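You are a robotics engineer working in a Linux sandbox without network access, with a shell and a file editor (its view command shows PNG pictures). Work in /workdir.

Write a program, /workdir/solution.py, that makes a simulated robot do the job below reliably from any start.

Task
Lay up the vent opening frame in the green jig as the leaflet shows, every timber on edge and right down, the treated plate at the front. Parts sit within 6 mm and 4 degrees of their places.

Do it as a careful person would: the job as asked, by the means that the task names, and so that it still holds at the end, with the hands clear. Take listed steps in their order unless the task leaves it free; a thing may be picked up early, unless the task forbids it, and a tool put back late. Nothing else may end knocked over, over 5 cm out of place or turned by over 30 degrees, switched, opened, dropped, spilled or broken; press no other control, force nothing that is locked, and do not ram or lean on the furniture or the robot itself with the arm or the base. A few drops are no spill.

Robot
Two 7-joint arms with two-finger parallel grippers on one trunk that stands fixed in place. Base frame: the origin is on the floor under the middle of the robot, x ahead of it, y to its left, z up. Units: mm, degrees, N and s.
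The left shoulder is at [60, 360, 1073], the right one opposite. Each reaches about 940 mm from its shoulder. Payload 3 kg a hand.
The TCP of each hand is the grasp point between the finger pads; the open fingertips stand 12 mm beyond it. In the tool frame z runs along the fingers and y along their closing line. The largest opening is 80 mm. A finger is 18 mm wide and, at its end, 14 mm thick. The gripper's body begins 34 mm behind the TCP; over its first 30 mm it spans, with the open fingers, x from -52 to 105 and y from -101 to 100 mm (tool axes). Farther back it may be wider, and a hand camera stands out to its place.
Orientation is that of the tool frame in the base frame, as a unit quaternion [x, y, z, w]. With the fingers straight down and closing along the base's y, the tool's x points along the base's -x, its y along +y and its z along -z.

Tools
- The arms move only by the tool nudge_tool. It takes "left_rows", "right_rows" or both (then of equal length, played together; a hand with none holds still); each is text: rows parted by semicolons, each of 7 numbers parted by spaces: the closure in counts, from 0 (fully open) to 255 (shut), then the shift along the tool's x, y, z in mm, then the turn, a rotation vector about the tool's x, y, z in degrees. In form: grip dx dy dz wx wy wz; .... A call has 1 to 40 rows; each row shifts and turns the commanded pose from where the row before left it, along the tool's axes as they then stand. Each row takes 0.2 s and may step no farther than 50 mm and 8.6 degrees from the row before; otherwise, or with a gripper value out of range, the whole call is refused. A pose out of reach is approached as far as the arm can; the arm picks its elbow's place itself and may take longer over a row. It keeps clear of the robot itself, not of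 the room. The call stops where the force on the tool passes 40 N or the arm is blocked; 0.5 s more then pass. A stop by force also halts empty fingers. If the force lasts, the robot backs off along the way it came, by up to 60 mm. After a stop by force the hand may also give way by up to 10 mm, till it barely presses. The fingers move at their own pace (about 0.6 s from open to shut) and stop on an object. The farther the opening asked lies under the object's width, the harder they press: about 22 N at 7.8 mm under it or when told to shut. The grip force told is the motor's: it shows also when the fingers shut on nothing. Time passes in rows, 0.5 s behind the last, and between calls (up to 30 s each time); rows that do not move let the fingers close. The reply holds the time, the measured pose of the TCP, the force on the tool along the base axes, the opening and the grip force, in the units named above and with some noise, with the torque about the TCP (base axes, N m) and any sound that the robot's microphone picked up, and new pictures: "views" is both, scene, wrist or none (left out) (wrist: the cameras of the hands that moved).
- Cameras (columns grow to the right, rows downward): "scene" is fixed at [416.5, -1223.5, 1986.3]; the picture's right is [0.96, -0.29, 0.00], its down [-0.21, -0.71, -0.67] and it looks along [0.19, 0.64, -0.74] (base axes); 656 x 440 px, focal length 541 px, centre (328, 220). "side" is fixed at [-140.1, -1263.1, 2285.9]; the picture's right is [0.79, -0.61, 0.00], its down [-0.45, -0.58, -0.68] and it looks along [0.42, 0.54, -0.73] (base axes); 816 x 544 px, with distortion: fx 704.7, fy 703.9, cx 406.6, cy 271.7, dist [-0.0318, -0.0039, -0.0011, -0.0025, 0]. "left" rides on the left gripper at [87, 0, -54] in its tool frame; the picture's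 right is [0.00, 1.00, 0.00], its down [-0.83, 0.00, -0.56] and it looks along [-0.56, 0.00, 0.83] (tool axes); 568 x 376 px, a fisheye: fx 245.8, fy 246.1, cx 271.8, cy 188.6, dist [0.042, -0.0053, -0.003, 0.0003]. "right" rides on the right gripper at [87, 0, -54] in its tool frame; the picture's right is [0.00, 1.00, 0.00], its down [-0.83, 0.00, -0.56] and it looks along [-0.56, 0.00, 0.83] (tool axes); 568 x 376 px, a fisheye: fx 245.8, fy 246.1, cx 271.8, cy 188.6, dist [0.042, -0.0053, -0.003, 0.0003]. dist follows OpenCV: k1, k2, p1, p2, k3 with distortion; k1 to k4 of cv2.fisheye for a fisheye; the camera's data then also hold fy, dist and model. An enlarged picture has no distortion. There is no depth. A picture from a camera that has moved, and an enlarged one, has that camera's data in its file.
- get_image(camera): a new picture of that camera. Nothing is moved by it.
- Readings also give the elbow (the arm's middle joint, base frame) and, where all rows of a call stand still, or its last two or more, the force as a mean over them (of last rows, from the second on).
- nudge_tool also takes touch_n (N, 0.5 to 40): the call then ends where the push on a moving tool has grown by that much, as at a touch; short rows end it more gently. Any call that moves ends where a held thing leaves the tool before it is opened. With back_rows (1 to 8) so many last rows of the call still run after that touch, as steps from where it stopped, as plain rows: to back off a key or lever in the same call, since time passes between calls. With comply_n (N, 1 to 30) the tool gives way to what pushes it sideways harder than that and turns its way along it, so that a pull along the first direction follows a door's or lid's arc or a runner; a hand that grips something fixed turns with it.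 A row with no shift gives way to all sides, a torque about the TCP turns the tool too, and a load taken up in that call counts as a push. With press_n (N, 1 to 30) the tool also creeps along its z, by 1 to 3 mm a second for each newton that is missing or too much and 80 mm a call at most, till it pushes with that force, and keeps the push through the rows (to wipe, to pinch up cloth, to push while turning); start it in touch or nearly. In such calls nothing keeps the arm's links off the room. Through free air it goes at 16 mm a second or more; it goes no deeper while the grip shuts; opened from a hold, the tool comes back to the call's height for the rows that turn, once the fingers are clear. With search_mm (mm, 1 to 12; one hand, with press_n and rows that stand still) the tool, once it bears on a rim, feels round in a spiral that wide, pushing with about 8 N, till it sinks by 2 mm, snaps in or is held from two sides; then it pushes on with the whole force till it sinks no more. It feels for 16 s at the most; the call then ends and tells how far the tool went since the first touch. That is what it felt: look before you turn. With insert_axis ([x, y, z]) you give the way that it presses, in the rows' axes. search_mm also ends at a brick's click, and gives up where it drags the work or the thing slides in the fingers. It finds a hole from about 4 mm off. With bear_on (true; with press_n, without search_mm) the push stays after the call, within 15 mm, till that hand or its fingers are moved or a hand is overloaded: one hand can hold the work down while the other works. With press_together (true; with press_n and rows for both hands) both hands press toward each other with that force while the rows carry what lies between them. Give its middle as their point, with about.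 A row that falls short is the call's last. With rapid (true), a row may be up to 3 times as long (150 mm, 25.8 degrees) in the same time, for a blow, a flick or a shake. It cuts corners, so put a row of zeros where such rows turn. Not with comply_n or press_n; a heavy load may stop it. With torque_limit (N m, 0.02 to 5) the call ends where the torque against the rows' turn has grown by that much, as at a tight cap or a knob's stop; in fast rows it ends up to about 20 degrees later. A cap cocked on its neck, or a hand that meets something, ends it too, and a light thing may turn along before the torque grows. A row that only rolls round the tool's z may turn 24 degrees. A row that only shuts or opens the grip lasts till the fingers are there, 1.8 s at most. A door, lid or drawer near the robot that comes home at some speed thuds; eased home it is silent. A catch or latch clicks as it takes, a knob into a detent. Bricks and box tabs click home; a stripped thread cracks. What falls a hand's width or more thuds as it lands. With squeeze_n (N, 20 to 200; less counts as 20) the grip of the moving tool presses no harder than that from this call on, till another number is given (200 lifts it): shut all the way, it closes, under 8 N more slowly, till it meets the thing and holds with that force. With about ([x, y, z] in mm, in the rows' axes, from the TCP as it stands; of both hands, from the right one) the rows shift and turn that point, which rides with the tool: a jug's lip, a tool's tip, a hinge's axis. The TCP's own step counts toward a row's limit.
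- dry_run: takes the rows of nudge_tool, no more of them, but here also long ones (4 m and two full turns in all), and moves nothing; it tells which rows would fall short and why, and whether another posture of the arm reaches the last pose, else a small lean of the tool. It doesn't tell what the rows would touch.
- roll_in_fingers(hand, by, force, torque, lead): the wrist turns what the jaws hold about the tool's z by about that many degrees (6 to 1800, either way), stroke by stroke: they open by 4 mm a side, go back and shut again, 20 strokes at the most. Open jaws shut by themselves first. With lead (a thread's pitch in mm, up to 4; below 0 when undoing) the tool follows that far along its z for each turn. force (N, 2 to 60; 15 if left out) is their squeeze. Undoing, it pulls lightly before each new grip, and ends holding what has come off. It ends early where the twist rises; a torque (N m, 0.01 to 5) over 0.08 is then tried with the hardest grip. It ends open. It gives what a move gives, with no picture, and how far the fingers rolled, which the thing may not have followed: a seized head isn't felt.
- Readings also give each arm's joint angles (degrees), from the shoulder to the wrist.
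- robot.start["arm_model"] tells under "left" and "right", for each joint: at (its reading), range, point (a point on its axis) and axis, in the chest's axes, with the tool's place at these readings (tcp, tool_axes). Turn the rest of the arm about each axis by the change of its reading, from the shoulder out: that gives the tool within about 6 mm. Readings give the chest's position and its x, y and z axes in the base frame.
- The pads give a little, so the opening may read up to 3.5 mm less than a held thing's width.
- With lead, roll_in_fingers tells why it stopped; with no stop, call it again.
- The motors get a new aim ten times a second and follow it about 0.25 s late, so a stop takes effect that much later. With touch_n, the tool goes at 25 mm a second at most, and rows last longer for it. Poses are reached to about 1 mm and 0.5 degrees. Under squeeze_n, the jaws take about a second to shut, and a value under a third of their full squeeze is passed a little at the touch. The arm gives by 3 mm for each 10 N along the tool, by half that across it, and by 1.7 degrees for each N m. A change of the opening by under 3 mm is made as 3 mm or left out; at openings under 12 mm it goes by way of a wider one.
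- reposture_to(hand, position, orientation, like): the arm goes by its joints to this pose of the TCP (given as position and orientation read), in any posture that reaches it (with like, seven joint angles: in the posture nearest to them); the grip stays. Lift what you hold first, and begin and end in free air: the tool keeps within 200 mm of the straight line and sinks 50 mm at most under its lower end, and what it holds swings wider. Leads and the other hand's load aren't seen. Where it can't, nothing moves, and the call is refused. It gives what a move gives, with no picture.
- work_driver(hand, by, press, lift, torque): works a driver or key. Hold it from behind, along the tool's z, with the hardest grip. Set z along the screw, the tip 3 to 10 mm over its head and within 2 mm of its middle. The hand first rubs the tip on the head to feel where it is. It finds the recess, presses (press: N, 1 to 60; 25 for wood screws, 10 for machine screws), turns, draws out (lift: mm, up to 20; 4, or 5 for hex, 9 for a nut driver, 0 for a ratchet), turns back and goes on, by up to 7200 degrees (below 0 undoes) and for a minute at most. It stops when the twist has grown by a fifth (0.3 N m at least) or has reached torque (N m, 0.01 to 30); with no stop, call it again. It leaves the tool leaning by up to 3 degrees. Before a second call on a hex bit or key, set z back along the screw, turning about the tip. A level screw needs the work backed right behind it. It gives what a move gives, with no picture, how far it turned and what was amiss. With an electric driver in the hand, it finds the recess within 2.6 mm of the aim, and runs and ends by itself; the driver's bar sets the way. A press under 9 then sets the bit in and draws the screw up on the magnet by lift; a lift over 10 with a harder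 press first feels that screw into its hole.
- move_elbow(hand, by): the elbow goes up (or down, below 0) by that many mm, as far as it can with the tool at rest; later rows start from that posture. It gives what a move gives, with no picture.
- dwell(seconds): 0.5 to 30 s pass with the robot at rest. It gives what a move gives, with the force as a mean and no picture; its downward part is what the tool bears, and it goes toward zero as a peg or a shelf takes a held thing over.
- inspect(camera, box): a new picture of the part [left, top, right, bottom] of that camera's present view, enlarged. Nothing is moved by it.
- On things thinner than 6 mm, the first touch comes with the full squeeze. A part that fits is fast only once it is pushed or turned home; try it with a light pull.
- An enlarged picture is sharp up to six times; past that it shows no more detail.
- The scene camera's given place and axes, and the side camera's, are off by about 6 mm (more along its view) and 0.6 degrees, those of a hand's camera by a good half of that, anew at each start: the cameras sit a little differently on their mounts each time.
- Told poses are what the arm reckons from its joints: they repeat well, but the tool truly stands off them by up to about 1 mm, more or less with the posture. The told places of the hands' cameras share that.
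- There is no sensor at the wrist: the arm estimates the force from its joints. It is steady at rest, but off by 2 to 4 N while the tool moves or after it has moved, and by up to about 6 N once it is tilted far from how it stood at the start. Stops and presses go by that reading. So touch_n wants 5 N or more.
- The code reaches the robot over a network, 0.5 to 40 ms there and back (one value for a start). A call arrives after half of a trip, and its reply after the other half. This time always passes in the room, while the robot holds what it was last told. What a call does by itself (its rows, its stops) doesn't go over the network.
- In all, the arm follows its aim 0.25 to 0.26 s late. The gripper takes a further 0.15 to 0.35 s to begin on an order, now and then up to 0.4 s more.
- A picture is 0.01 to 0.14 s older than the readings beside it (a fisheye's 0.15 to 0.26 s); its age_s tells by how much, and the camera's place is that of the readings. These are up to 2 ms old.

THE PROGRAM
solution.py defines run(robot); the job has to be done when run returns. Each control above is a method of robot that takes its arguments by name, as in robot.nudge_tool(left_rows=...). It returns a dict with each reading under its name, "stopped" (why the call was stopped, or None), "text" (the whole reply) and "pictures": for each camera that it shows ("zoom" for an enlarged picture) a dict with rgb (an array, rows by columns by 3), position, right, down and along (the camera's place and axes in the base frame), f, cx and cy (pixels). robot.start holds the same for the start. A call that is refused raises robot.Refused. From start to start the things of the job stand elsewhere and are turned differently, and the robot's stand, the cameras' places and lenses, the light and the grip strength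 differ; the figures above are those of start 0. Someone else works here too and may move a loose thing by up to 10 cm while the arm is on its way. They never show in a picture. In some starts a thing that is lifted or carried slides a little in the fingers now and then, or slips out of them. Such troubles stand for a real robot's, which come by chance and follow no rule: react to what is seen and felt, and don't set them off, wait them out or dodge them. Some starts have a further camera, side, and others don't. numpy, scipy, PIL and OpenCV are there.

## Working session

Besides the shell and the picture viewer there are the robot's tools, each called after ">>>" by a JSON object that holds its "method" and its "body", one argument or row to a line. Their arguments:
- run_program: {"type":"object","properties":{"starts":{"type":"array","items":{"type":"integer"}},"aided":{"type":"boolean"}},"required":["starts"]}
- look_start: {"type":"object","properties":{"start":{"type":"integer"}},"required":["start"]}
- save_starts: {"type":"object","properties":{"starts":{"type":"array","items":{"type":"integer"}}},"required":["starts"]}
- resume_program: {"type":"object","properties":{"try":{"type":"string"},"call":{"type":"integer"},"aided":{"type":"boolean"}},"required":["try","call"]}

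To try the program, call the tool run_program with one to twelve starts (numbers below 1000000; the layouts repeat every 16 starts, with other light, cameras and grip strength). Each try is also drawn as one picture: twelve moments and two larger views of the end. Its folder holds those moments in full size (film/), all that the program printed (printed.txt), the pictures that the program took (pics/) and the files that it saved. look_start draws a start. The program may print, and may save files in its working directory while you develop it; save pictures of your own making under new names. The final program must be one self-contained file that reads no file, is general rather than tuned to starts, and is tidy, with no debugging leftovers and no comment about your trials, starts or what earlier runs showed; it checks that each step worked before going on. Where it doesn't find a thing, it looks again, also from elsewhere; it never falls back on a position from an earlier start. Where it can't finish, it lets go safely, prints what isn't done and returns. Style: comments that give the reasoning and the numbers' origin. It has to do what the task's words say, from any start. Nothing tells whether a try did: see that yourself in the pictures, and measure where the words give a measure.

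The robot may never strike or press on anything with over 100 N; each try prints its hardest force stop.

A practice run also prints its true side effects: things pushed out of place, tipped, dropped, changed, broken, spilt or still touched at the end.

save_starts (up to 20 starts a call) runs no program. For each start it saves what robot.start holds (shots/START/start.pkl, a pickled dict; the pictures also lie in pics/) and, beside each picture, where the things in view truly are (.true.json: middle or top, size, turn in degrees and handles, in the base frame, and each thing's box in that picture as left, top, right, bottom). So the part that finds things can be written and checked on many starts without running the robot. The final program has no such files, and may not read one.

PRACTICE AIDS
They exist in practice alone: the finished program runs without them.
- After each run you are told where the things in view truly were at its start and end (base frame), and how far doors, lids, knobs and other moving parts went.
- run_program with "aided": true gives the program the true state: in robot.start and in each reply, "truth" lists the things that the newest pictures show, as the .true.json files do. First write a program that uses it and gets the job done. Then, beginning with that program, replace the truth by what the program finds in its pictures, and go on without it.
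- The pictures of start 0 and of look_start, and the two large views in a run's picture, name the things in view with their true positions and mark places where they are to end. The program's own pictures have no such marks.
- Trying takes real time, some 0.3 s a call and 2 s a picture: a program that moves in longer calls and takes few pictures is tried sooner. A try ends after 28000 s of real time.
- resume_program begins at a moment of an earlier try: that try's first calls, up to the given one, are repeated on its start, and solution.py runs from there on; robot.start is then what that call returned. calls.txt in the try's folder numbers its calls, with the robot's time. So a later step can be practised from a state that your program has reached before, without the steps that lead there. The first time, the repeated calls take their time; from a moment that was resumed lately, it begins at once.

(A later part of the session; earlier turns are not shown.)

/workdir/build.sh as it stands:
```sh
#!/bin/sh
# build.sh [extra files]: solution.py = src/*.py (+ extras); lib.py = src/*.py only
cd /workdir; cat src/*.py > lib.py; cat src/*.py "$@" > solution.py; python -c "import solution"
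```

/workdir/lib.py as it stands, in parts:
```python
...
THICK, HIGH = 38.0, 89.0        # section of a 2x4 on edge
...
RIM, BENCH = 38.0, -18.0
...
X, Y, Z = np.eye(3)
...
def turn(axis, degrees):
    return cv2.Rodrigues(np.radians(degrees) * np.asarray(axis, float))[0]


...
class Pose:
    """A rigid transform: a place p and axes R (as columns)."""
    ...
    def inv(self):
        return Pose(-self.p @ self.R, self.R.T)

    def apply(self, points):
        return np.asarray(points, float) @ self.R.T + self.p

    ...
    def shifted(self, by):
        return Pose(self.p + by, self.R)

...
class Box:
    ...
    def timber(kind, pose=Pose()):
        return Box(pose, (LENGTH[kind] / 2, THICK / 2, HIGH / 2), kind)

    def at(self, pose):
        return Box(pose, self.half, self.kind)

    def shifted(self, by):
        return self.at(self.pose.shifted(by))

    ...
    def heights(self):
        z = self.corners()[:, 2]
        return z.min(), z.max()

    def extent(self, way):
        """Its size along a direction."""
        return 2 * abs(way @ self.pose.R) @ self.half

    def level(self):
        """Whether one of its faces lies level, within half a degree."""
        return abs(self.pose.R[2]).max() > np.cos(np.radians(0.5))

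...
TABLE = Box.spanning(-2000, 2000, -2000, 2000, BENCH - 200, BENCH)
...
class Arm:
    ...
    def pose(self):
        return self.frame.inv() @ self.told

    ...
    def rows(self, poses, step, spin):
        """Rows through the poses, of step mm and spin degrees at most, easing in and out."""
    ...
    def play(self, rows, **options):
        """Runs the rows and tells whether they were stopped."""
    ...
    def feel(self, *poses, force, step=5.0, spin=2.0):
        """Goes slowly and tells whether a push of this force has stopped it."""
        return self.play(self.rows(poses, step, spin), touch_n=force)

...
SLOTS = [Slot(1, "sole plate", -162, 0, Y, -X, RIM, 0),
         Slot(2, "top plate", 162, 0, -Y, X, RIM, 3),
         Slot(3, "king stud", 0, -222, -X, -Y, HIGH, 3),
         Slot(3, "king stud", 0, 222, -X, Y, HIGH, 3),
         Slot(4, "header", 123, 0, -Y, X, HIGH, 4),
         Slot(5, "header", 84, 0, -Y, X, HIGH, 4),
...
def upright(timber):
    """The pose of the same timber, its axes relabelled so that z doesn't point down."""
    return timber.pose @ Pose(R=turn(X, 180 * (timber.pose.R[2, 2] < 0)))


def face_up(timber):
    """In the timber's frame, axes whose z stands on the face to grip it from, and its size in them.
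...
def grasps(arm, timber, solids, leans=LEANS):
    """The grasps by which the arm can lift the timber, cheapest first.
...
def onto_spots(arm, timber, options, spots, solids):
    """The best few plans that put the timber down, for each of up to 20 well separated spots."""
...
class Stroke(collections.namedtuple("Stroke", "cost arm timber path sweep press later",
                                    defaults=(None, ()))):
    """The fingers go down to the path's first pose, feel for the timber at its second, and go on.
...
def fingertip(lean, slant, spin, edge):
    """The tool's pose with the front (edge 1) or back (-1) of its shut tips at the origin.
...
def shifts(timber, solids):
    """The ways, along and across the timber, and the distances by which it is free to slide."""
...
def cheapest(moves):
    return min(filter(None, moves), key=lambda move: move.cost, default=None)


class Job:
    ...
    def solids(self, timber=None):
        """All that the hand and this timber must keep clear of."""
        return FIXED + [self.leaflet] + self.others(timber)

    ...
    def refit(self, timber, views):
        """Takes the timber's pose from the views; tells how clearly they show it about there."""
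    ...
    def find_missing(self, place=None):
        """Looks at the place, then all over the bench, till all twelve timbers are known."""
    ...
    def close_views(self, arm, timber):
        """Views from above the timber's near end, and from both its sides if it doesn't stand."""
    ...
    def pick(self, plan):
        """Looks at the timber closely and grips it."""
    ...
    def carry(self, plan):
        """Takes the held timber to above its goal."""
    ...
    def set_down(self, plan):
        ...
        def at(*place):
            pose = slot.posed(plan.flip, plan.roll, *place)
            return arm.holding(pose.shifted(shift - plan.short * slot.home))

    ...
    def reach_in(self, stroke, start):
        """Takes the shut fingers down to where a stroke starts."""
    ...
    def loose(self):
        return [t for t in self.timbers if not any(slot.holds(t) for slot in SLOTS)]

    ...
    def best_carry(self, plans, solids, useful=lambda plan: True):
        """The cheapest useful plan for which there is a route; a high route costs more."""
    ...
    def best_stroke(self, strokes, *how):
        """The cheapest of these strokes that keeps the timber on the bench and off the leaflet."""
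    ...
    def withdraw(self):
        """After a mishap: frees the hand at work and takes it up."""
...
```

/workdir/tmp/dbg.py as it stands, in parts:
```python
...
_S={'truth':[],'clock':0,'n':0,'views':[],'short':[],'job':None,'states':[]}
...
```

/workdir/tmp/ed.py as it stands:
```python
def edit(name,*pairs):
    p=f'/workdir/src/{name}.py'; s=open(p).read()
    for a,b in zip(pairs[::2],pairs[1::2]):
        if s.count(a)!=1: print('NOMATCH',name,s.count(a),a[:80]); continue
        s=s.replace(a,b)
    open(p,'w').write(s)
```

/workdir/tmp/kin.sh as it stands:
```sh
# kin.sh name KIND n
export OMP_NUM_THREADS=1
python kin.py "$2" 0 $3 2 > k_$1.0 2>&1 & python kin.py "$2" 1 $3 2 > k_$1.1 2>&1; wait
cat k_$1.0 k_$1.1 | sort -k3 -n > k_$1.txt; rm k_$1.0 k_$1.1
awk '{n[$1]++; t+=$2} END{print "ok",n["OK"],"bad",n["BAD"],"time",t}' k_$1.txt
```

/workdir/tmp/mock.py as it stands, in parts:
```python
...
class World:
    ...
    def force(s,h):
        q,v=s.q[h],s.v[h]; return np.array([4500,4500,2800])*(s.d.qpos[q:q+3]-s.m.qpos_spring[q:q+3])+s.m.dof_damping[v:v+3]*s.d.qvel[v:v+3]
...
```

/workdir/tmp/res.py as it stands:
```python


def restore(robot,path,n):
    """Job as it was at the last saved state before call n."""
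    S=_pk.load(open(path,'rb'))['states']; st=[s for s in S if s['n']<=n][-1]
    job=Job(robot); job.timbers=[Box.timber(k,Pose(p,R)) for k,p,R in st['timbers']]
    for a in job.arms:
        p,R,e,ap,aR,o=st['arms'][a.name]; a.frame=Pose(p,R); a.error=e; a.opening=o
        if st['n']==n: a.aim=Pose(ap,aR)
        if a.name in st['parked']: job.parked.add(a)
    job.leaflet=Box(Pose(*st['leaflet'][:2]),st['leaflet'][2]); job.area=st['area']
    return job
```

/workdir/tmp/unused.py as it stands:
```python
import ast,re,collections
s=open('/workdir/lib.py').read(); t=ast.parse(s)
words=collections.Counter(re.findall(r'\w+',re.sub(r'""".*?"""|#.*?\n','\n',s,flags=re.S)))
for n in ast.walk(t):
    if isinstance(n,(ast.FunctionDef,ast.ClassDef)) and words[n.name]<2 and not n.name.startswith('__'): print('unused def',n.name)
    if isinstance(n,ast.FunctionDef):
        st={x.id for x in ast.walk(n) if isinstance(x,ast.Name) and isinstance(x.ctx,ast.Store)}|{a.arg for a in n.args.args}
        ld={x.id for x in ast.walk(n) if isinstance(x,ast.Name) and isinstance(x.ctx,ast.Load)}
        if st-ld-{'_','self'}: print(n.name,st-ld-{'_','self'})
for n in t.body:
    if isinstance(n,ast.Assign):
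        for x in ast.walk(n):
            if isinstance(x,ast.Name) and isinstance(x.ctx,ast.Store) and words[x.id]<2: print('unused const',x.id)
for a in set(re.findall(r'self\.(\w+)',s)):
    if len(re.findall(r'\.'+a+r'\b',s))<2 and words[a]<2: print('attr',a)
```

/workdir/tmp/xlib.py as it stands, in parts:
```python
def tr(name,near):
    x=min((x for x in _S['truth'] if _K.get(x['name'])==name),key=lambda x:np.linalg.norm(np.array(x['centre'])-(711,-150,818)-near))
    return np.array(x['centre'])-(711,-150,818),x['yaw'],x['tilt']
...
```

```bash
cat /tmp/bash_jobs.1000/572bd6ee9bea/stdout /tmp/bash_jobs.1000/572bd6ee9bea/stderr; cd /workdir
```

```text
ok 36 bad 24 time 1058
BAD 31s 0 n10 end [238. 348.] h128 | lcr:drag116! | lcr:drag114! | lcr:drag121! | lcr:drag130! | lcr:drag134! | lcr:drag158! | lcr:drag158! | lcr:drag178! | lcr:drag200! | lcr:drag220! | lcr:drag213! 
BAD 44s 2 n10 end [202. 362.] h144 | lcr:drag103! | lcr:drag100! | lcr:drag115! | lcr:drag108! | lcr:push129! | lcr:drag124! | lcr:drag115! | lcr:drag134! | lcr:drag162! | lcr:drag142! | lcr:drag128! 
BAD 56s 5 n10 end [202. 397.] h174 | lcr:drag104! | lcr:drag106! | lcr:drag104! | lcr:drag106! | lcr:drag104! | lcr:push114! | lcr:drag116! | lcr:drag106! | lcr:drag126! | lcr:drag113! | lcr:drag111! 
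BAD 54s 14 n8 end [198. 343.] h175 | lcr:drag104! | lcr:drag104! | lcr:drag105! | lcr:drag106! | lcr:drag111! | lcr:drag104! | lcr:drag107! | lcr:drag104! | lcr:drag112! | lcr:drag107! | lcr:drag116! 
BAD 25s 18 n10 end [219. 340.] h142 | lcr:drag111! | lcr:drag117! | lcr:drag129! | lcr:drag149! | lcr:drag160! | lcr:drag172! | lcr:drag156! | lcr:drag183! | lcr:drag220! | lcr:drag221! | lcr:drag231!
BAD 30s 19 n9 end [224. 335.] h167 | lcr>-86,322 | lcr:drag115! | lcr:drag119! | lcr:drag122! | lcr:drag152! | lcr:drag144! | lcr:drag198! | lcr:drag170! | lcr:drag181! | lcr:drag214! | lcr:drag230! |
BAD 3s 20 n10 flat [268. 365.] h126
BAD 12s 21 n8 end [252. 365.] h165 | lcr:drag121! | lcr:drag137! | lcr:drag126!
BAD 57s 22 n10 end [207. 323.] h108 | lcr:drag106! | lcr:drag112! | lcr:drag99! | lcr:drag115! | lcr:drag119! | lcr:drag124! | lcr:drag131! | lcr:drag163! | lcr:drag150! | lcr:drag162! | lcr:drag175! 
BAD 51s 24 n9 end [199. 393.] h166 | lcr:drag104! | lcr:drag101! | lcr:drag106! | lcr:drag104! | lcr:drag112! | lcr:drag105! | lcr:drag104! | lcr:drag112! | lcr:drag106! | lcr:drag110! | lcr:drag108! 
BAD 32s 25 n9 end [215. 354.] h143 | lcr:drag104! | lcr:drag105! | lcr:drag128! | lcr:drag121! | lcr:drag151! | lcr:drag147! | lcr:drag185! | lcr:drag141! | lcr:drag177! | lcr:drag192! | lcr:drag233! 
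BAD 56s 26 n10 end [170. 349.] h138 | lcr:drag90! | lcr:drag90! | lcr:drag107! | lcr:drag106! | lcr:drag105! | lcr:drag114! | lcr:drag109! | lcr:drag122! | lcr:drag112! | lcr:drag103! | lcr:drag116! |
BAD 36s 29 n10 end [268. 384.] h132 | lcr:drag138! | lcr:drag115! | lcr:drag113! | lcr:drag107! | lcr:drag132! | lcr:drag165! | lcr:drag145! | lcr:drag148! | lcr:drag162! | lcr:drag186! | lcr:drag189!
BAD 4s 31 n9 flat [268. 366.] h123
BAD 32s 34 n8 end [254. 400.] h154 | lcr:drag116! | lcr:drag114! | lcr:drag115! | lcr:drag124! | lcr:drag138! | lcr:drag174! | lcr:drag180! | lcr:drag165! | lcr:drag222! | lcr:drag210! | lcr:drag269! 
BAD 9s 35 n8 end [240. 325.] h142 | lcr:drag133!
BAD 39s 38 n8 end [198. 345.] h151 | lcr:drag104! | lcr:drag113! | lcr:drag105! | lcr:drag110! | lcr:drag113! | lcr:drag121! | lcr:drag117! | lcr:drag121! | lcr:drag129! | lcr:drag152! | lcr:drag157! 
BAD 5s 41 n9 end [253. 324.] h174 | lcr>-86,322
BAD 42s 44 n10 end [191. 363.] h149 | lcr:drag100! | lcr:drag99! | lcr:drag107! | lcr:drag102! | lcr:drag119! | lcr:drag113! | lcr:push132! | lcr:drag130! | lcr:drag132! | lcr:drag114! | lcr:drag150! 
BAD 8s 49 n8 end [251. 313.] h155 | lcr>-86,322
BAD 51s 50 n10 end [217. 331.] h113 | lcr:drag107! | lcr:drag99! | lcr:drag106! | lcr:drag123! | lcr:drag118! | lcr:drag133! | lcr:drag134! | lcr:drag156! | lcr:drag151! | lcr:drag153! | lcr:drag172! 
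BAD 44s 51 n9 end [238. 355.] h119 | lcr:drag110! | lcr:drag100! | lcr:drag112! | lcr:drag116! | lcr:drag126! | lcr:drag121! | lcr:drag126! | lcr:push136! | lcr:drag135! | lcr:drag143! | lcr:drag165! 
BAD 58s 52 n10 end [209. 332.] h113 | lcr:drag105! | lcr:drag99! | lcr:drag104! | lcr:drag119! | lcr:drag114! | lcr:drag133! | lcr:drag136! | lcr:drag125! | lcr:drag128! | lcr:push126! | lcr:drag134! 
BAD 40s 54 n8 end [230. 363.] h166 | lcr>-86,322 | lcr:drag115! | lcr:drag116! | lcr:drag120! | lcr:drag139! | lcr:drag139! | lcr:drag157! | lcr:drag149! | lcr:drag136! | lcr:drag191! | lcr:drag163! |
ok 35 bad 5 time 188
OK  1s 3 n10 stand [238. 298.] h153 | lcr:drag22 | lcr | rcr:home12
OK  1s 4 n10 stand [255. 348.] h154 | lcr:drag32 | lcr | rcr:home12
OK  2s 7 n10 stand [246. 339.] h26 | lcr:drag28 | lcr>-86,322 | rcr
OK  8s 11 n8 stand [245. 362.] h151 | lcr:drag22 | lcr
OK  31s 12 n9 stand [166. 373.] h156 | lcr:push19 | lcr>-86,337 | lcr
OK  1s 13 n10 stand [259. 398.] h140 | lcr:drag24 | lcr | rcr:home12
OK  8s 14 n8 stand [211. 311.] h172 | lcr:drag15 | lcr>-86,322 | rcr
BAD 4s 17 n10 stand [248. 331.] h34 | lcr:drag119!
OK  1s 18 n10 stand [207. 299.] h6 | lcr:drag15 | lcr
BAD 26s 20 n10 stand [233. 337.] h39 | lcr:drag114! | lcr:drag107! | lcr:drag125! | lcr:drag139! | lcr:drag176! | lcr:drag179! | lcr:drag140! | lcr:drag197! | lcr:drag205! | lcr:drag188! | lcr:drag255
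BAD 7s 21 n8 stand [234. 310.] h28 | lcr:drag116!
OK  1s 26 n10 stand [217. 305.] h154 | lcr:drag20 | lcr
OK  8s 28 n9 stand [212. 357.] h154 | lcr:drag22 | lcr:drag26 | lcr>-86,337 | rcr | rcr:home14
BAD 5s 31 n9 stand [235. 309.] h39 | lcr:drag117!
OK  1s 32 n10 stand [250. 338.] h14 | lcr:drag34 | lcr
BAD 11s 34 n8 stand [270. 390.] h29
OK  6s 35 n8 stand [266. 395.] h161 | lcr:drag36 | lcr
OK  9s 37 n8 stand [242. 348.] h5 | lcr>-86,322 | lcr:drag24 | lcr
OK  8s 38 n8 stand [213. 330.] h172 | lcr:drag15 | lcr>-86,322 | rcr
OK  1s 39 n10 stand [263. 362.] h158 | lcr:drag40 | lcr

real	11m29.463s
user	17m29.724s
sys	0m0.156s
```

```bash
cd /workdir; cat > tmp/x.py <<'E'
def _ready(job):
    old=restore(job.arms[0].robot,'/workdir/runs/061_start427/dbg.pkl',9999); _S['job']=job
    for a,b in zip(job.arms,old.arms): a.frame,a.error=b.frame,b.error; job.parked.add(a)
    job.leaflet,job.area=old.leaflet,old.area
    job.timbers=[s.box.at(s.box.pose) for s in SLOTS[:10]]+[t for t in old.timbers if t.kind=='sill']
    job.find_missing(np.array([170.,320,100]))
Job.get_ready=_ready
def cr(job):
    t=[t for t in job.loose() if t.kind=='cripple'][0]; t.pose=upright(t); return t
def dr(job,way,travel,back,lean,slant=8,hd=0,tag=''):
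    t=cr(job); arm=job.arms[1]
    way=max([w for w,_ in shifts(t,[TABLE])],key=lambda w:w@way)
    frame=Pose(np.append(t.pose.p[:2],t.heights()[1])-back*way,turn(Z,np.degrees(np.arctan2(way[1],way[0]))+hd))
    P=np.array([14*Z,0*Z,travel*way])@frame.R
    for spin in(0,180):
        tip=fingertip(lean,slant,spin,np.sign(lean)); path=[Pose(p,frame.R@tip.R) for p in frame.apply(P+tip.p)]
        if all(map(arm.reaches,path)): break
    else: print('unreachable',travel,back,lean); return
    st=Stroke(0,arm,t,path,[t],5.6); start,touch,*rest=path; b=tr(t.kind,t.pose.p)
    job.reach_in(st,start); off=None
    if arm.feel(touch.shifted(-4*Z),force=5,step=2):
        off=(touch.p-arm.pose.p)[2]; rest=[p.shifted(-Z*off) for p in rest]
    arm.play([np.zeros(6)]*3+arm.rows(rest,4,2),press_n=st.press,insert_axis=(-Z@arm.aim.R).tolist())
    F=arm.force.copy(); e=arm.pose.p-touch.p
    arm.play(arm.rows([arm.pose.shifted(100*Z)],12,2)); n=tr(t.kind,t.pose.p); d=n[0]-b[0]
    print(f'h{t.extent(Z):.0f} w{t.extent(way):.0f} travel',travel,'back',back,'lean',lean,'hd',hd,'F',F.round(),'tcp',e.round(),'moved',round(d@way),round(d@np.cross(Z,way)),'z',n[0][2])
    t.pose=t.pose.shifted(d); arm.opening=80
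    if not job.refit(t,job.close_views(arm,t)): job.find_missing(t.pose.p)
def place(job,pose):
    """narrow side or flat, keeps the face that is up"""
    for _ in range(4):
        t=cr(job); arm=job.arms[1]; face,half=face_up(t); S=job.solids(t)
        if half[0]<half[1]: face=face@Pose(R=turn(Z,90))
        spot=t.at(Pose((*pose[:2],BENCH+half[2]),turn(Z,pose[2]))@face.inv())
        plan=cheapest(onto_spots(arm,t,grasps(arm,t,S),[(0,spot)],S)); job.patience=200
        plan=plan and job.best_carry([plan],S)
        if not plan: print('no plan'); return
        try: job.pick(plan); job.carry(plan); job.set_down(plan); t=cr(job); job.refit(t,job.close_views(arm,t)); return
        except Mishap as m: print(m); job.withdraw(); job.find_missing(m.place)
def _work(job):
    R=np.array([-1,.3,0]); dr(job,R,45,0,45,-8); dr(job,R,60,0,30,-8)
    for a in ((20,12,30),(45,12,30),(20,13,30,-8),(45,8,30),(45,0,30),):
        place(job,(170,430,90)); dr(job,-X,*a)
Job.work=_work
E
./build.sh tmp/dbg.py tmp/res.py tmp/xlib.py tmp/x.py
```

```text
(no output)
```

>>> {"method": "resume_program", "body": {
  "try": "060_start427",
  "call": 548,
  "aided": true
}}

```text
start 427: the program ran to its end; ended at 1196 s after 114 calls; force stops 0; side effects: none; picture: runs/064_start427/film.png
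truly, at the start (base frame, mm): treated sole plate middle [694.0, 262.0, 844.0], turned -2.0 degrees; top plate middle [775.0, -552.0, 844.0], turned 2.0 degrees; king stud middle [635.0, 190.0, 844.0], turned 0.0 degrees; king stud middle [823.0, -470.0, 844.0], turned -1.0 degrees; header piece middle [652.0, 335.0, 844.0], turned 0.0 degrees; header piece middle [822.0, -637.0, 844.0], turned 3.0 degrees; jack stud middle [608.0, 409.0, 844.0], turned -3.0 degrees; jack stud middle [844.0, 455.0, 844.0], turned 9.0 degrees; cripple block middle [847.0, 171.0, 844.0], turned -13.0 degrees; cripple block middle [593.0, -463.0, 844.0], turned 1.0 degrees; cripple block middle [482.0, -466.0, 844.0], turned 0.0 degrees; rough sill middle [685.0, -742.0, 844.0], turned 9.0 degrees
truly, at the end (base frame, mm): treated sole plate middle [548.0, -149.0, 862.0], turned 90.0 degrees; top plate middle [872.0, -150.0, 862.0], turned 90.0 degrees; king stud middle [711.0, 73.0, 862.0], turned 0.0 degrees; king stud middle [711.0, -372.0, 862.0], turned 0.0 degrees; header piece middle [796.0, -150.0, 862.0], turned 90.0 degrees; header piece middle [834.0, -150.0, 862.0], turned 90.0 degrees; jack stud middle [673.0, 33.0, 862.0], turned 0.0 degrees; jack stud middle [670.0, -334.0, 862.0], turned 0.0 degrees; cripple block middle [722.0, 260.0, 835.0], turned 52.0 degrees; cripple block middle [603.0, -296.0, 862.0], turned -1.0 degrees; cripple block middle [602.0, -6.0, 862.0], turned 0.0 degrees; rough sill middle [685.0, -742.0, 844.0], turned 9.0 degrees
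h70 w89 travel 45 back 0 lean 45 hd 0 F [ 4. -3.  6.] tcp [-39.  20.  -1.] moved 44 2 z 17.0
h70 w89 travel 60 back 0 lean 30 hd 0 F [ 3. -1.  4.] tcp [-53.  28.  -0.] moved 60 -1 z 17.0
no plan
h70 w89 travel 20 back 12 lean 30 hd 0 F [ 4. -2.  5.] tcp [-17.   8.  -0.] moved 19 1 z 17.0
no plan
h70 w89 travel 45 back 12 lean 30 hd 0 F [ 2. -2.  6.] tcp [-40.  20.  -0.] moved 46 0 z 17.0
no plan
h70 w89 travel 20 back 13 lean 30 hd 0 F [ 2. -1.  4.] tcp [-16.   8.  -1.] moved 19 1 z 17.0
no plan
h70 w89 travel 45 back 8 lean 30 hd 0 F [ 3. -2.  5.] tcp [-40.  20.  -0.] moved 46 1 z 17.0
no plan
unreachable 45 0 30
Not in place: cripple, sill
[114] END 123s real, 23 views, open 2
```

```bash
cd /workdir; sed -i 's/place(job,(170,430,90))/place(job,(115,440,90))/' tmp/x.py; ./build.sh tmp/dbg.py tmp/res.py tmp/xlib.py tmp/x.py
```

```text
(no output)
```

>>> {"method": "resume_program", "body": {
  "try": "060_start427",
  "call": 548,
  "aided": true
}}

```text
start 427: the program ran to its end; ended at 1493 s after 316 calls; force stops 0; side effects: none; picture: runs/065_start427/film.png
truly, at the start (base frame, mm): treated sole plate middle [694.0, 262.0, 844.0], turned -2.0 degrees; top plate middle [775.0, -552.0, 844.0], turned 2.0 degrees; king stud middle [635.0, 190.0, 844.0], turned 0.0 degrees; king stud middle [823.0, -470.0, 844.0], turned -1.0 degrees; header piece middle [652.0, 335.0, 844.0], turned 0.0 degrees; header piece middle [822.0, -637.0, 844.0], turned 3.0 degrees; jack stud middle [608.0, 409.0, 844.0], turned -3.0 degrees; jack stud middle [844.0, 455.0, 844.0], turned 9.0 degrees; cripple block middle [847.0, 171.0, 844.0], turned -13.0 degrees; cripple block middle [593.0, -463.0, 844.0], turned 1.0 degrees; cripple block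 middle [482.0, -466.0, 844.0], turned 0.0 degrees; rough sill middle [685.0, -742.0, 844.0], turned 9.0 degrees
truly, at the end (base frame, mm): treated sole plate middle [548.0, -149.0, 862.0], turned 90.0 degrees; top plate middle [872.0, -150.0, 862.0], turned 90.0 degrees; king stud middle [711.0, 73.0, 862.0], turned 0.0 degrees; king stud middle [711.0, -372.0, 862.0], turned 0.0 degrees; header piece middle [796.0, -150.0, 862.0], turned 90.0 degrees; header piece middle [834.0, -150.0, 862.0], turned 90.0 degrees; jack stud middle [673.0, 33.0, 862.0], turned 0.0 degrees; jack stud middle [670.0, -334.0, 862.0], turned 0.0 degrees; cripple block middle [783.0, 290.0, 819.0], turned -2.0 degrees; cripple block middle [603.0, -296.0, 862.0], turned -1.0 degrees; cripple block middle [602.0, -6.0, 862.0], turned 0.0 degrees; rough sill middle [685.0, -742.0, 844.0], turned 9.0 degrees
h70 w89 travel 45 back 0 lean 45 hd 0 F [ 5. -4.  4.] tcp [-39.  20.  -1.] moved 44 2 z 17.0
h70 w89 travel 60 back 0 lean 30 hd 0 F [ 1. -2.  4.] tcp [-54.  28.  -0.] moved 60 0 z 17.0
h70 w38 travel 20 back 12 lean 30 hd 0 F [4. 0. 5.] tcp [-19.   1.   0.] moved 18 0 z 17.0
h70 w38 travel 45 back 12 lean 30 hd 0 F [ 3. -1.  5.] tcp [-44.  -1.  -0.] moved 44 0 z 17.0
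h70 w38 travel 20 back 13 lean 30 hd 0 F [ 1. -1.  4.] tcp [-20.   0.  -0.] moved 20 -1 z 17.0
h70 w38 travel 45 back 8 lean 30 hd 0 F [ 0. -1.  5.] tcp [-44.   0.   4.] moved 50 0 z 1.0
h38 w70 travel 45 back 0 lean 30 hd 0 F [ 5. -1.  4.] tcp [-44.   0.  -0.] moved 43 0 z 1.0
Not in place: cripple, sill
[316] END 330s real, 66 views, open 2
```

```bash
cd /workdir/tmp; cat > e15.py <<'E'
from ed import edit
edit('g_job','''            # What is tall for its width may topple, or only rock, if it is dragged by its top.
            width = timber.extent(way) / timber.extent(Z) if timber.level() or not fallen else 2
            move = (width < 1.2 and self.best_stroke(pushes, timber, way, travel, solids)
                    or width > 0.7 and self.best_stroke(drags, timber, way, travel, solids))
''','''            # A standing timber would topple if it were dragged sideways by its top.
            foot = np.inf if fallen else timber.extent(way)
            move = (foot < 1.5 * HIGH and self.best_stroke(pushes, timber, way, travel, solids)
                    or foot > 1.5 * THICK and self.best_stroke(drags, timber, way, travel, solids))
''')
edit('f_strokes','''    The tips hold on wood with a friction of 1.0, and wood on the bench with 0.43.
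''','''    The tips hold on wood with a friction of 1.0, and wood on the bench with 0.43. So that it
    slides rather than tips, they press 0.45 of its height behind its leading edge, or more.
''','''    span = timber.pose.R[:, along] * max(timber.half[along] - 20, 0)
''','''    ahead, half = timber.pose.R[:, along] * np.sign(way @ timber.pose.R[:, along]), timber.half
''','''        frame = Pose(middle + part * span, turn(Z, bearing + heading))
''','''        off = max(min(part * (half[along] - 20), half[along] - 0.9 * half[axis]), 6 - half[along])
        frame = Pose(middle + off * ahead, turn(Z, bearing + heading))
''')
E
python e15.py; cd ..; ./build.sh; grep -n "^def drags" -A26 src/f_strokes.py; cd tmp; time sh kin.sh far3 far 60; grep BAD k_far3.txt | cut -c1-200
```

```text
175:def drags(arm, timber, way, travel, solids):
176-    """The strokes that drag a timber so far by pressing on its upper face.
177-
178-    The tips hold on wood with a friction of 1.0, and wood on the bench with 0.43. So that it
179-    slides rather than tips, they press 0.45 of its height behind its leading edge, or more.
180-    """
181-    axis, along = (abs(direction @ timber.pose.R).argmax() for direction in (Z, way))
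182-    middle = timber.pose.apply(np.eye(3)[axis] * timber.half * np.sign(timber.pose.R[2]))
183-    ahead, half = timber.pose.R[:, along] * np.sign(way @ timber.pose.R[:, along]), timber.half
184-    bearing = np.degrees(np.arctan2(way[1], way[0]))
185-    options = []
186-    for part, heading in itertools.product((0, -0.5, 0.5, -0.85, 0.85), range(0, 360, 30)):
187-        off = max(min(part * (half[along] - 20), half[along] - 0.9 * half[axis]), 6 - half[along])
188-        frame = Pose(middle + off * ahead, turn(Z, bearing + heading))
189-        points = np.array([14 * Z, 0 * Z, travel * way]) @ frame.R
190-        options += [(20 * abs(part) + 0.5 * abs(lean) + 0.5 * abs(slant) - 4 + (heading % 90 > 0),
191-                     frame, points, fingertip(lean, slant, 0, np.sign(lean)))
192-                    for lean in range(-45, 46, 15) for slant in SLANTS[:4]]
193-    for cost, path in itertools.islice(first_free(arm, timber, options, solids), 1):
194-        yield Stroke(cost, arm, timber, path, [timber.shifted(travel * way)],
195-                     4 + 1.5 * WEIGHT * LENGTH[timber.kind])
196-
197-
198-def shifts(timber, solids):
199-    """The ways, along and across the timber, and the distances by which it is free to slide."""
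200-    lying = timber.pose @ face_up(timber)[0]
201-    for heading in (0, 90, 180, 270):
ok 52 bad 8 time 431
BAD 3s 20 n10 flat [268. 365.] h126
BAD 18s 21 n8 end [252. 365.] h165 | lcr:drag121! | lcr:drag137! | lcr:drag126!
BAD 4s 29 n10 end [268. 384.] h132
BAD 4s 31 n9 flat [268. 366.] h123
BAD 9s 35 n8 end [240. 325.] h142
BAD 12s 37 n8 end [269. 373.] h54 | lcr>-86,322
BAD 7s 41 n9 end [253. 324.] h174 | lcr>-86,322
BAD 9s 49 n8 end [251. 313.] h155 | lcr>-86,322
real	3m37.813s
user	7m10.499s
sys	0m0.155s
```

```bash
cd /workdir/tmp; cat batch.sh; head -3 b_d1.txt | cut -c1-200; wc -l b_d1.txt; grep -v "^OK" b_d1.txt | cut -c1-200 | head; cat m_rec.py | head -60
```

```text
# batch.sh name k...: as par.sh, on a snapshot of lib.py, in the background
n=$1; shift; mkdir -p /workdir/tmp/snap_$n; cp /workdir/lib.py /workdir/tmp/snap_$n/; export LIBDIR=/workdir/tmp/snap_$n OMP_NUM_THREADS=1
cd /workdir/tmp; : > b_$n.txt
echo "$@" | tr ' ' '\n' | xargs -P ${NP:-2} -I{} sh -c "nice timeout 300 python m_rec.py - {} >> b_$n.txt 2>&1 || echo {} TIMEOUT >> b_$n.txt"
echo done >> b_$n.txt
2 ok 0s cri cripple up jig |   
3 ok 3s jac edge pitched jig high | rja  
4 ok 0s cri cripple up jig |   
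283 b_d1.txt
2 ok 0s cri cripple up jig |   
3 ok 3s jac edge pitched jig high | rja  
4 ok 0s cri cripple up jig |   
0 ok 6s cri cripple tilted jig | rcr rcr:home14  
5 ok 3s kin edge level bench low | lki  
7 ok 6s cri cripple down jig | rcr>-111,-339 rcr rcr:home14  
8 ok 2s sil edge level jig high | rsi  
9 ok 2s hea edge pitched jig high | rhe  
10 ok 5s hea edge level bench low | lhe>-145,352 rhe  
11 ok 6s cri cripple tilted jig | rcr rcr:home14  
# recovery from saved slip states in the mock
from mock import *
from m_cls import cls
import traceback,os
def describe(m,slot=None):
    if isinstance(m,Carry): return f"{m.arm.name[0]}{m.timber.kind[:2]}{'' if m.slot else '>%.0f,%.0f'%tuple(m.goal.p[:2])}"
    k='home' if slot else 'drag' if m.press else 'push' if len(m.path)==3 else 'lever' if len(m.path)>9 else 'rake'
    return f"{m.arm.name[0]}{m.timber.kind[:2]}:{k}{m.cost:.0f}"
def recover(x,seed=0,film=None,limit=14,plan_only=False):
    T0,L=layout(x['s']); W=World(unpack(x['T']),L,np.random.default_rng(seed)); job=attach(W)
    m=np.array([t.pose.p[:2] for t in T0]); job.area=np.array([m.min(0)+(20,0),np.maximum(m.max(0),(214,0))]); out=[]
    if plan_only: return W,job
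    nm=job.next_move
    def next_move():
        mv=nm()
        if not mv[0]: return mv
        out.append(describe(*mv))
        if os.environ.get("V"): print(out[-1],job.patience,round(time.process_time()),end=" | ",flush=True)
        if film is not None: film.append(picture(W.truth(),L,mv[0].timber.pose.p[:2]*(0.5,1),span=650,size=300,label=f"{x.get('k','')} {out[-1]}",extra=hand_boxes(mv[0].contact(),0 if isinstance(mv[0],Stroke) else 50)[:2]))
        return mv
    job.next_move=next_move
    had=sum(any(t.kind==sl.kind and sl.holds(t) for t in unpack(x['before'])) for sl in SLOTS); ok=False
    for i in range(limit):
        T=W.truth()
        if min(t.pose.p[2] for t in T)<-100: out.append('FLOOR'); break
        loose=[t for t in T if not any(sl.holds(t) for sl in SLOTS)]
        if sum(correct(W))>had and all(t.tilt()<2 and t.pose.p[2]<30 for t in loose) or not job.open_slots(): ok=sum(correct(W))>had or all(correct(W)); break
        if sum(correct(W))>had+1 and all(t.tilt()<2 and t.pose.p[2]<30 for t in loose): ok=True; break
        try: job.advance()
        except Mishap as e:
            out.append('!'+str(e).split()[-1]); job.withdraw()
            try: job.find_missing(e.place)
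            except Stuck as e: out.append('LOST'); break
        except Stuck as e: out.append('STUCK '+str(e)); break
        except Exception: out.append(traceback.format_exc()[-400:]); break
    if film is not None: film.append(picture(W.truth(),L,unpack(x['T'])[x['who']].pose.p[:2]*(0.5,1),span=650,size=300,label='end'))
    return ok,out,W
def load(names=('slips0','slips1','slips2','slips3')):
    import os
    S=[x for n in names if os.path.exists(n+'.pkl') for x in pickle.load(open(n+'.pkl','rb'))]
    for k,x in enumerate(S): x['k']=k
    return S
if __name__=='__main__':
    S=load(); film=[] if sys.argv[1]=='film' else None
    for k in map(int,sys.argv[2:]):
        x=S[k]; t0=time.time(); ok,out,W=recover(x,k,film,limit=22); t=unpack(x['T'])[x['who']]
        print(k,'ok' if ok else 'FAIL',f'{time.time()-t0:.0f}s',t.kind[:3],cls(t),'|',' '.join(out),W.events or '','LEAF' if W.leaf else '',flush=True)
    if film: tiles(film[:20],cols=5)
```

```bash
cd /workdir/tmp; awk '$2!="ok"' b_d1.txt | cut -c1-220; sh batch.sh d2 $(awk '$1!="done"{print $1}' b_d1.txt | sort -n) ; awk '{n[$2]++} END{for(k in n)print k,n[k]}' b_d2.txt
```

```text
17 FAIL 21s kin flat pitched bench low | lki rki:drag0 rki:drag34 rki:drag29 rki:drag17 rki:drag19 rki:drag0 rki:drag40 rki:drag45 rki:drag31 FLOOR  
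66 FAIL 66s top lean level jig low | rto:drag83 rto:drag8 rto:drag101 rto:drag67 rto:drag163 rto:drag128 rto:drag224 rto:drag257 STUCK no top plate can be got to its place  
92 FAIL 298s top flat level jig high | rto:drag0 rto:rake11 rto:rake25 rto:rake88 rto:drag0 rto:rake86 rto:rake121 rto:rake158 rto:rake182 rto:drag44 rto:rake194 rto:drag32 rto:lever20 rto rki lki rhe rhe:home12 lhe>-143
225 FAIL 48s sol flat level jig high | lso:drag0 lso:drag26 lso:rake38 lso:drag16 lso:rake45 lso:rake35 lso:drag8 lso:rake47 lso:rake46 lso:drag8 lso:drag35 lso:rake48 lso:drag16 lso:drag28 lhe>-183,517 !lifted STUCK no 
323 FAIL 89s top flat pitched jig low | rto:rake83 rto:rake111 rto:drag0 rto:drag8 rto:drag32 rto:rake24 rhe:drag0 rhe>-123,-505 rto:drag15 rto:rake3 rto:drag16 rto:drag15 rto:drag15 rto:drag45 rto:rake11 rto:drag8 rto:r
386 FAIL 71s top flat pitched jig low | rto:drag82 rto:drag8 rto:drag99 rto:drag138 rto:drag165 rto:drag204 rto:drag225 rto:drag176 rto:drag280 STUCK no top plate can be got to its place  
done
Still running in the background as job /tmp/bash_jobs.1000/628c3d8844fb (pid 19925).
```

```bash
cd /workdir/tmp; wc -l b_d2.txt; awk '$2!="ok"' b_d2.txt | cut -c1-220; awk '{t+=$3} END{print t}' b_d1.txt
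```

```text
258 b_d2.txt
17 FAIL 40s kin flat pitched bench low | lki rki:drag0 rki:drag34 rki:drag9 rki:drag17 rki:drag12 rki:drag35 rki:drag41 rki:drag34 rki:rake16 rki:rake44 rcr>-105,354 rki:drag0 rki:drag0 rki:rake7 rki rhe rhe:home12 rhe:h
146 FAIL 107s top flat level jig low | rto:drag4 rto:lever98 rto:drag44 rto:drag82 rto:lever108 rto:drag128 rto:drag165 rto:lever139 rto:drag192 rto:drag188 rto:drag133 STUCK no top plate can be got to its place  
225 FAIL 33s sol flat level jig high | lso:drag0 lso:rake49 lso:drag5 lso:rake38 lso:drag5 lso:rake48 lso:drag24 rso:drag43 lso:drag26 lso:drag49 lso:drag35 lso:rake47 lso:drag19 lso:rake5 lso:rake28 lso rto lki rki rhe 
274 FAIL 38s top flat level jig high | rto:drag0 rto:drag4 rto:rake9 rto:rake30 rto:drag7 rto:rake50 rto:drag33 rto:rake27 rto lki rki:drag0 rki:drag7 rki:rake6 rki rhe:rake2 rhe rhe:home12 rhe:home48 lhe>-143,350 rhe lj
242 FAIL 216s top lean pitched jig low | rto:rake50 rto:drag4 rto:drag4 lto:drag25 lto:drag34 rto:drag70 lto:drag80 lto:drag83 rto:drag89 lto:drag128 rto:drag132 lto:drag174 lto:drag155 rto:drag183 rto:drag100 rto:drag4 
2675
```

```bash
cd /workdir/tmp; awk '{n[$2]++} END{for(k in n)print k,n[k]}' b_d2.txt; awk '$2!="ok"' b_d2.txt | cut -c1-420; for f in d1 d2; do awk '$2=="ok"{m+=NF-8; t+=$3} END{print m,t}' b_$f.txt; grep -c LEAF b_$f.txt; grep -c "force stop" b_$f.txt; done; for k in 146 274 242; do grep "^$k " b_d1.txt b_c8.txt | cut -c1-300; done
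```

```text
 1
ok 276
FAIL 6
17 FAIL 40s kin flat pitched bench low | lki rki:drag0 rki:drag34 rki:drag9 rki:drag17 rki:drag12 rki:drag35 rki:drag41 rki:drag34 rki:rake16 rki:rake44 rcr>-105,354 rki:drag0 rki:drag0 rki:rake7 rki rhe rhe:home12 rhe:home48 lhe>-205,384 rhe lja  
146 FAIL 107s top flat level jig low | rto:drag4 rto:lever98 rto:drag44 rto:drag82 rto:lever108 rto:drag128 rto:drag165 rto:lever139 rto:drag192 rto:drag188 rto:drag133 STUCK no top plate can be got to its place  
225 FAIL 33s sol flat level jig high | lso:drag0 lso:rake49 lso:drag5 lso:rake38 lso:drag5 lso:rake48 lso:drag24 rso:drag43 lso:drag26 lso:drag49 lso:drag35 lso:rake47 lso:drag19 lso:rake5 lso:rake28 lso rto lki rki rhe rhe:home12 lhe>-143,352 ['force stop'] 
274 FAIL 38s top flat level jig high | rto:drag0 rto:drag4 rto:rake9 rto:rake30 rto:drag7 rto:rake50 rto:drag33 rto:rake27 rto lki rki:drag0 rki:drag7 rki:rake6 rki rhe:rake2 rhe rhe:home12 rhe:home48 lhe>-143,350 rhe lja lja>-103,350 ['force stop', 'force stop', 'force stop'] 
242 FAIL 216s top lean pitched jig low | rto:rake50 rto:drag4 rto:drag4 lto:drag25 lto:drag34 rto:drag70 lto:drag80 lto:drag83 rto:drag89 lto:drag128 rto:drag132 lto:drag174 lto:drag155 rto:drag183 rto:drag100 rto:drag4 lto:drag91 lto:drag99 lto:drag120 lto:drag135 lto:drag169 lto:drag183  
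356 FAIL 254s top edge pitched jig low | rto:drag4 rto:drag16 lto:drag36 lto:drag44 rto:drag57 rto:drag76 lto:drag89 lto:drag100 rto:drag115 rto:drag136 lto:drag143 lto:drag157 rto:drag173 rto:drag196 rto:drag113 rto:drag144 rto:drag8 rto:drag154 lto:drag156 lto:drag38 rto:drag193 rto:drag190  
done
744 2082
0
6
716 1933
0
4
b_d1.txt:146 ok 37s top flat level jig low | rto:drag8 rto:lever98 rto:drag46 rto:lever107  
b_c8.txt:146 ok 19s top flat level jig low | rto:drag8 rto:lever48 rto:drag49 rto:drag86 lto:lever54 rto:lever58  
b_d1.txt:274 ok 95s top flat level jig high | rto:drag0 rto:drag0 rto:rake79 rto:rake130 rto  
b_c8.txt:274 ok 106s top flat level jig high | rto:drag0 rto:drag0 rto:rake79 rto:rake130 rto  
b_d1.txt:242 ok 204s top lean pitched jig low | rto:rake50 rto:drag8 rto:drag8 lto:drag34 rto:drag55 lto:drag53 lto:drag82 rto:drag83 lto:drag128 rto:drag128 rto:drag161 lto:drag166 lto:drag119 lto:drag154 rto:drag159 rto:drag188 lto:drag188 rto:drag144 rto:drag15 rto:drag68  
b_c8.txt:242 TIMEOUT
```

```bash
cd /workdir; cat > tmp/x.py <<'E'
_S.update(drops=3,moves=0,span=(0.7,1.0),chance={'':0.0,'cripple':0.7})
E
./build.sh tmp/dbg.py tmp/x.py; awk 'length>100' lib.py; python tmp/unused.py
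```

```text
unused def run
```

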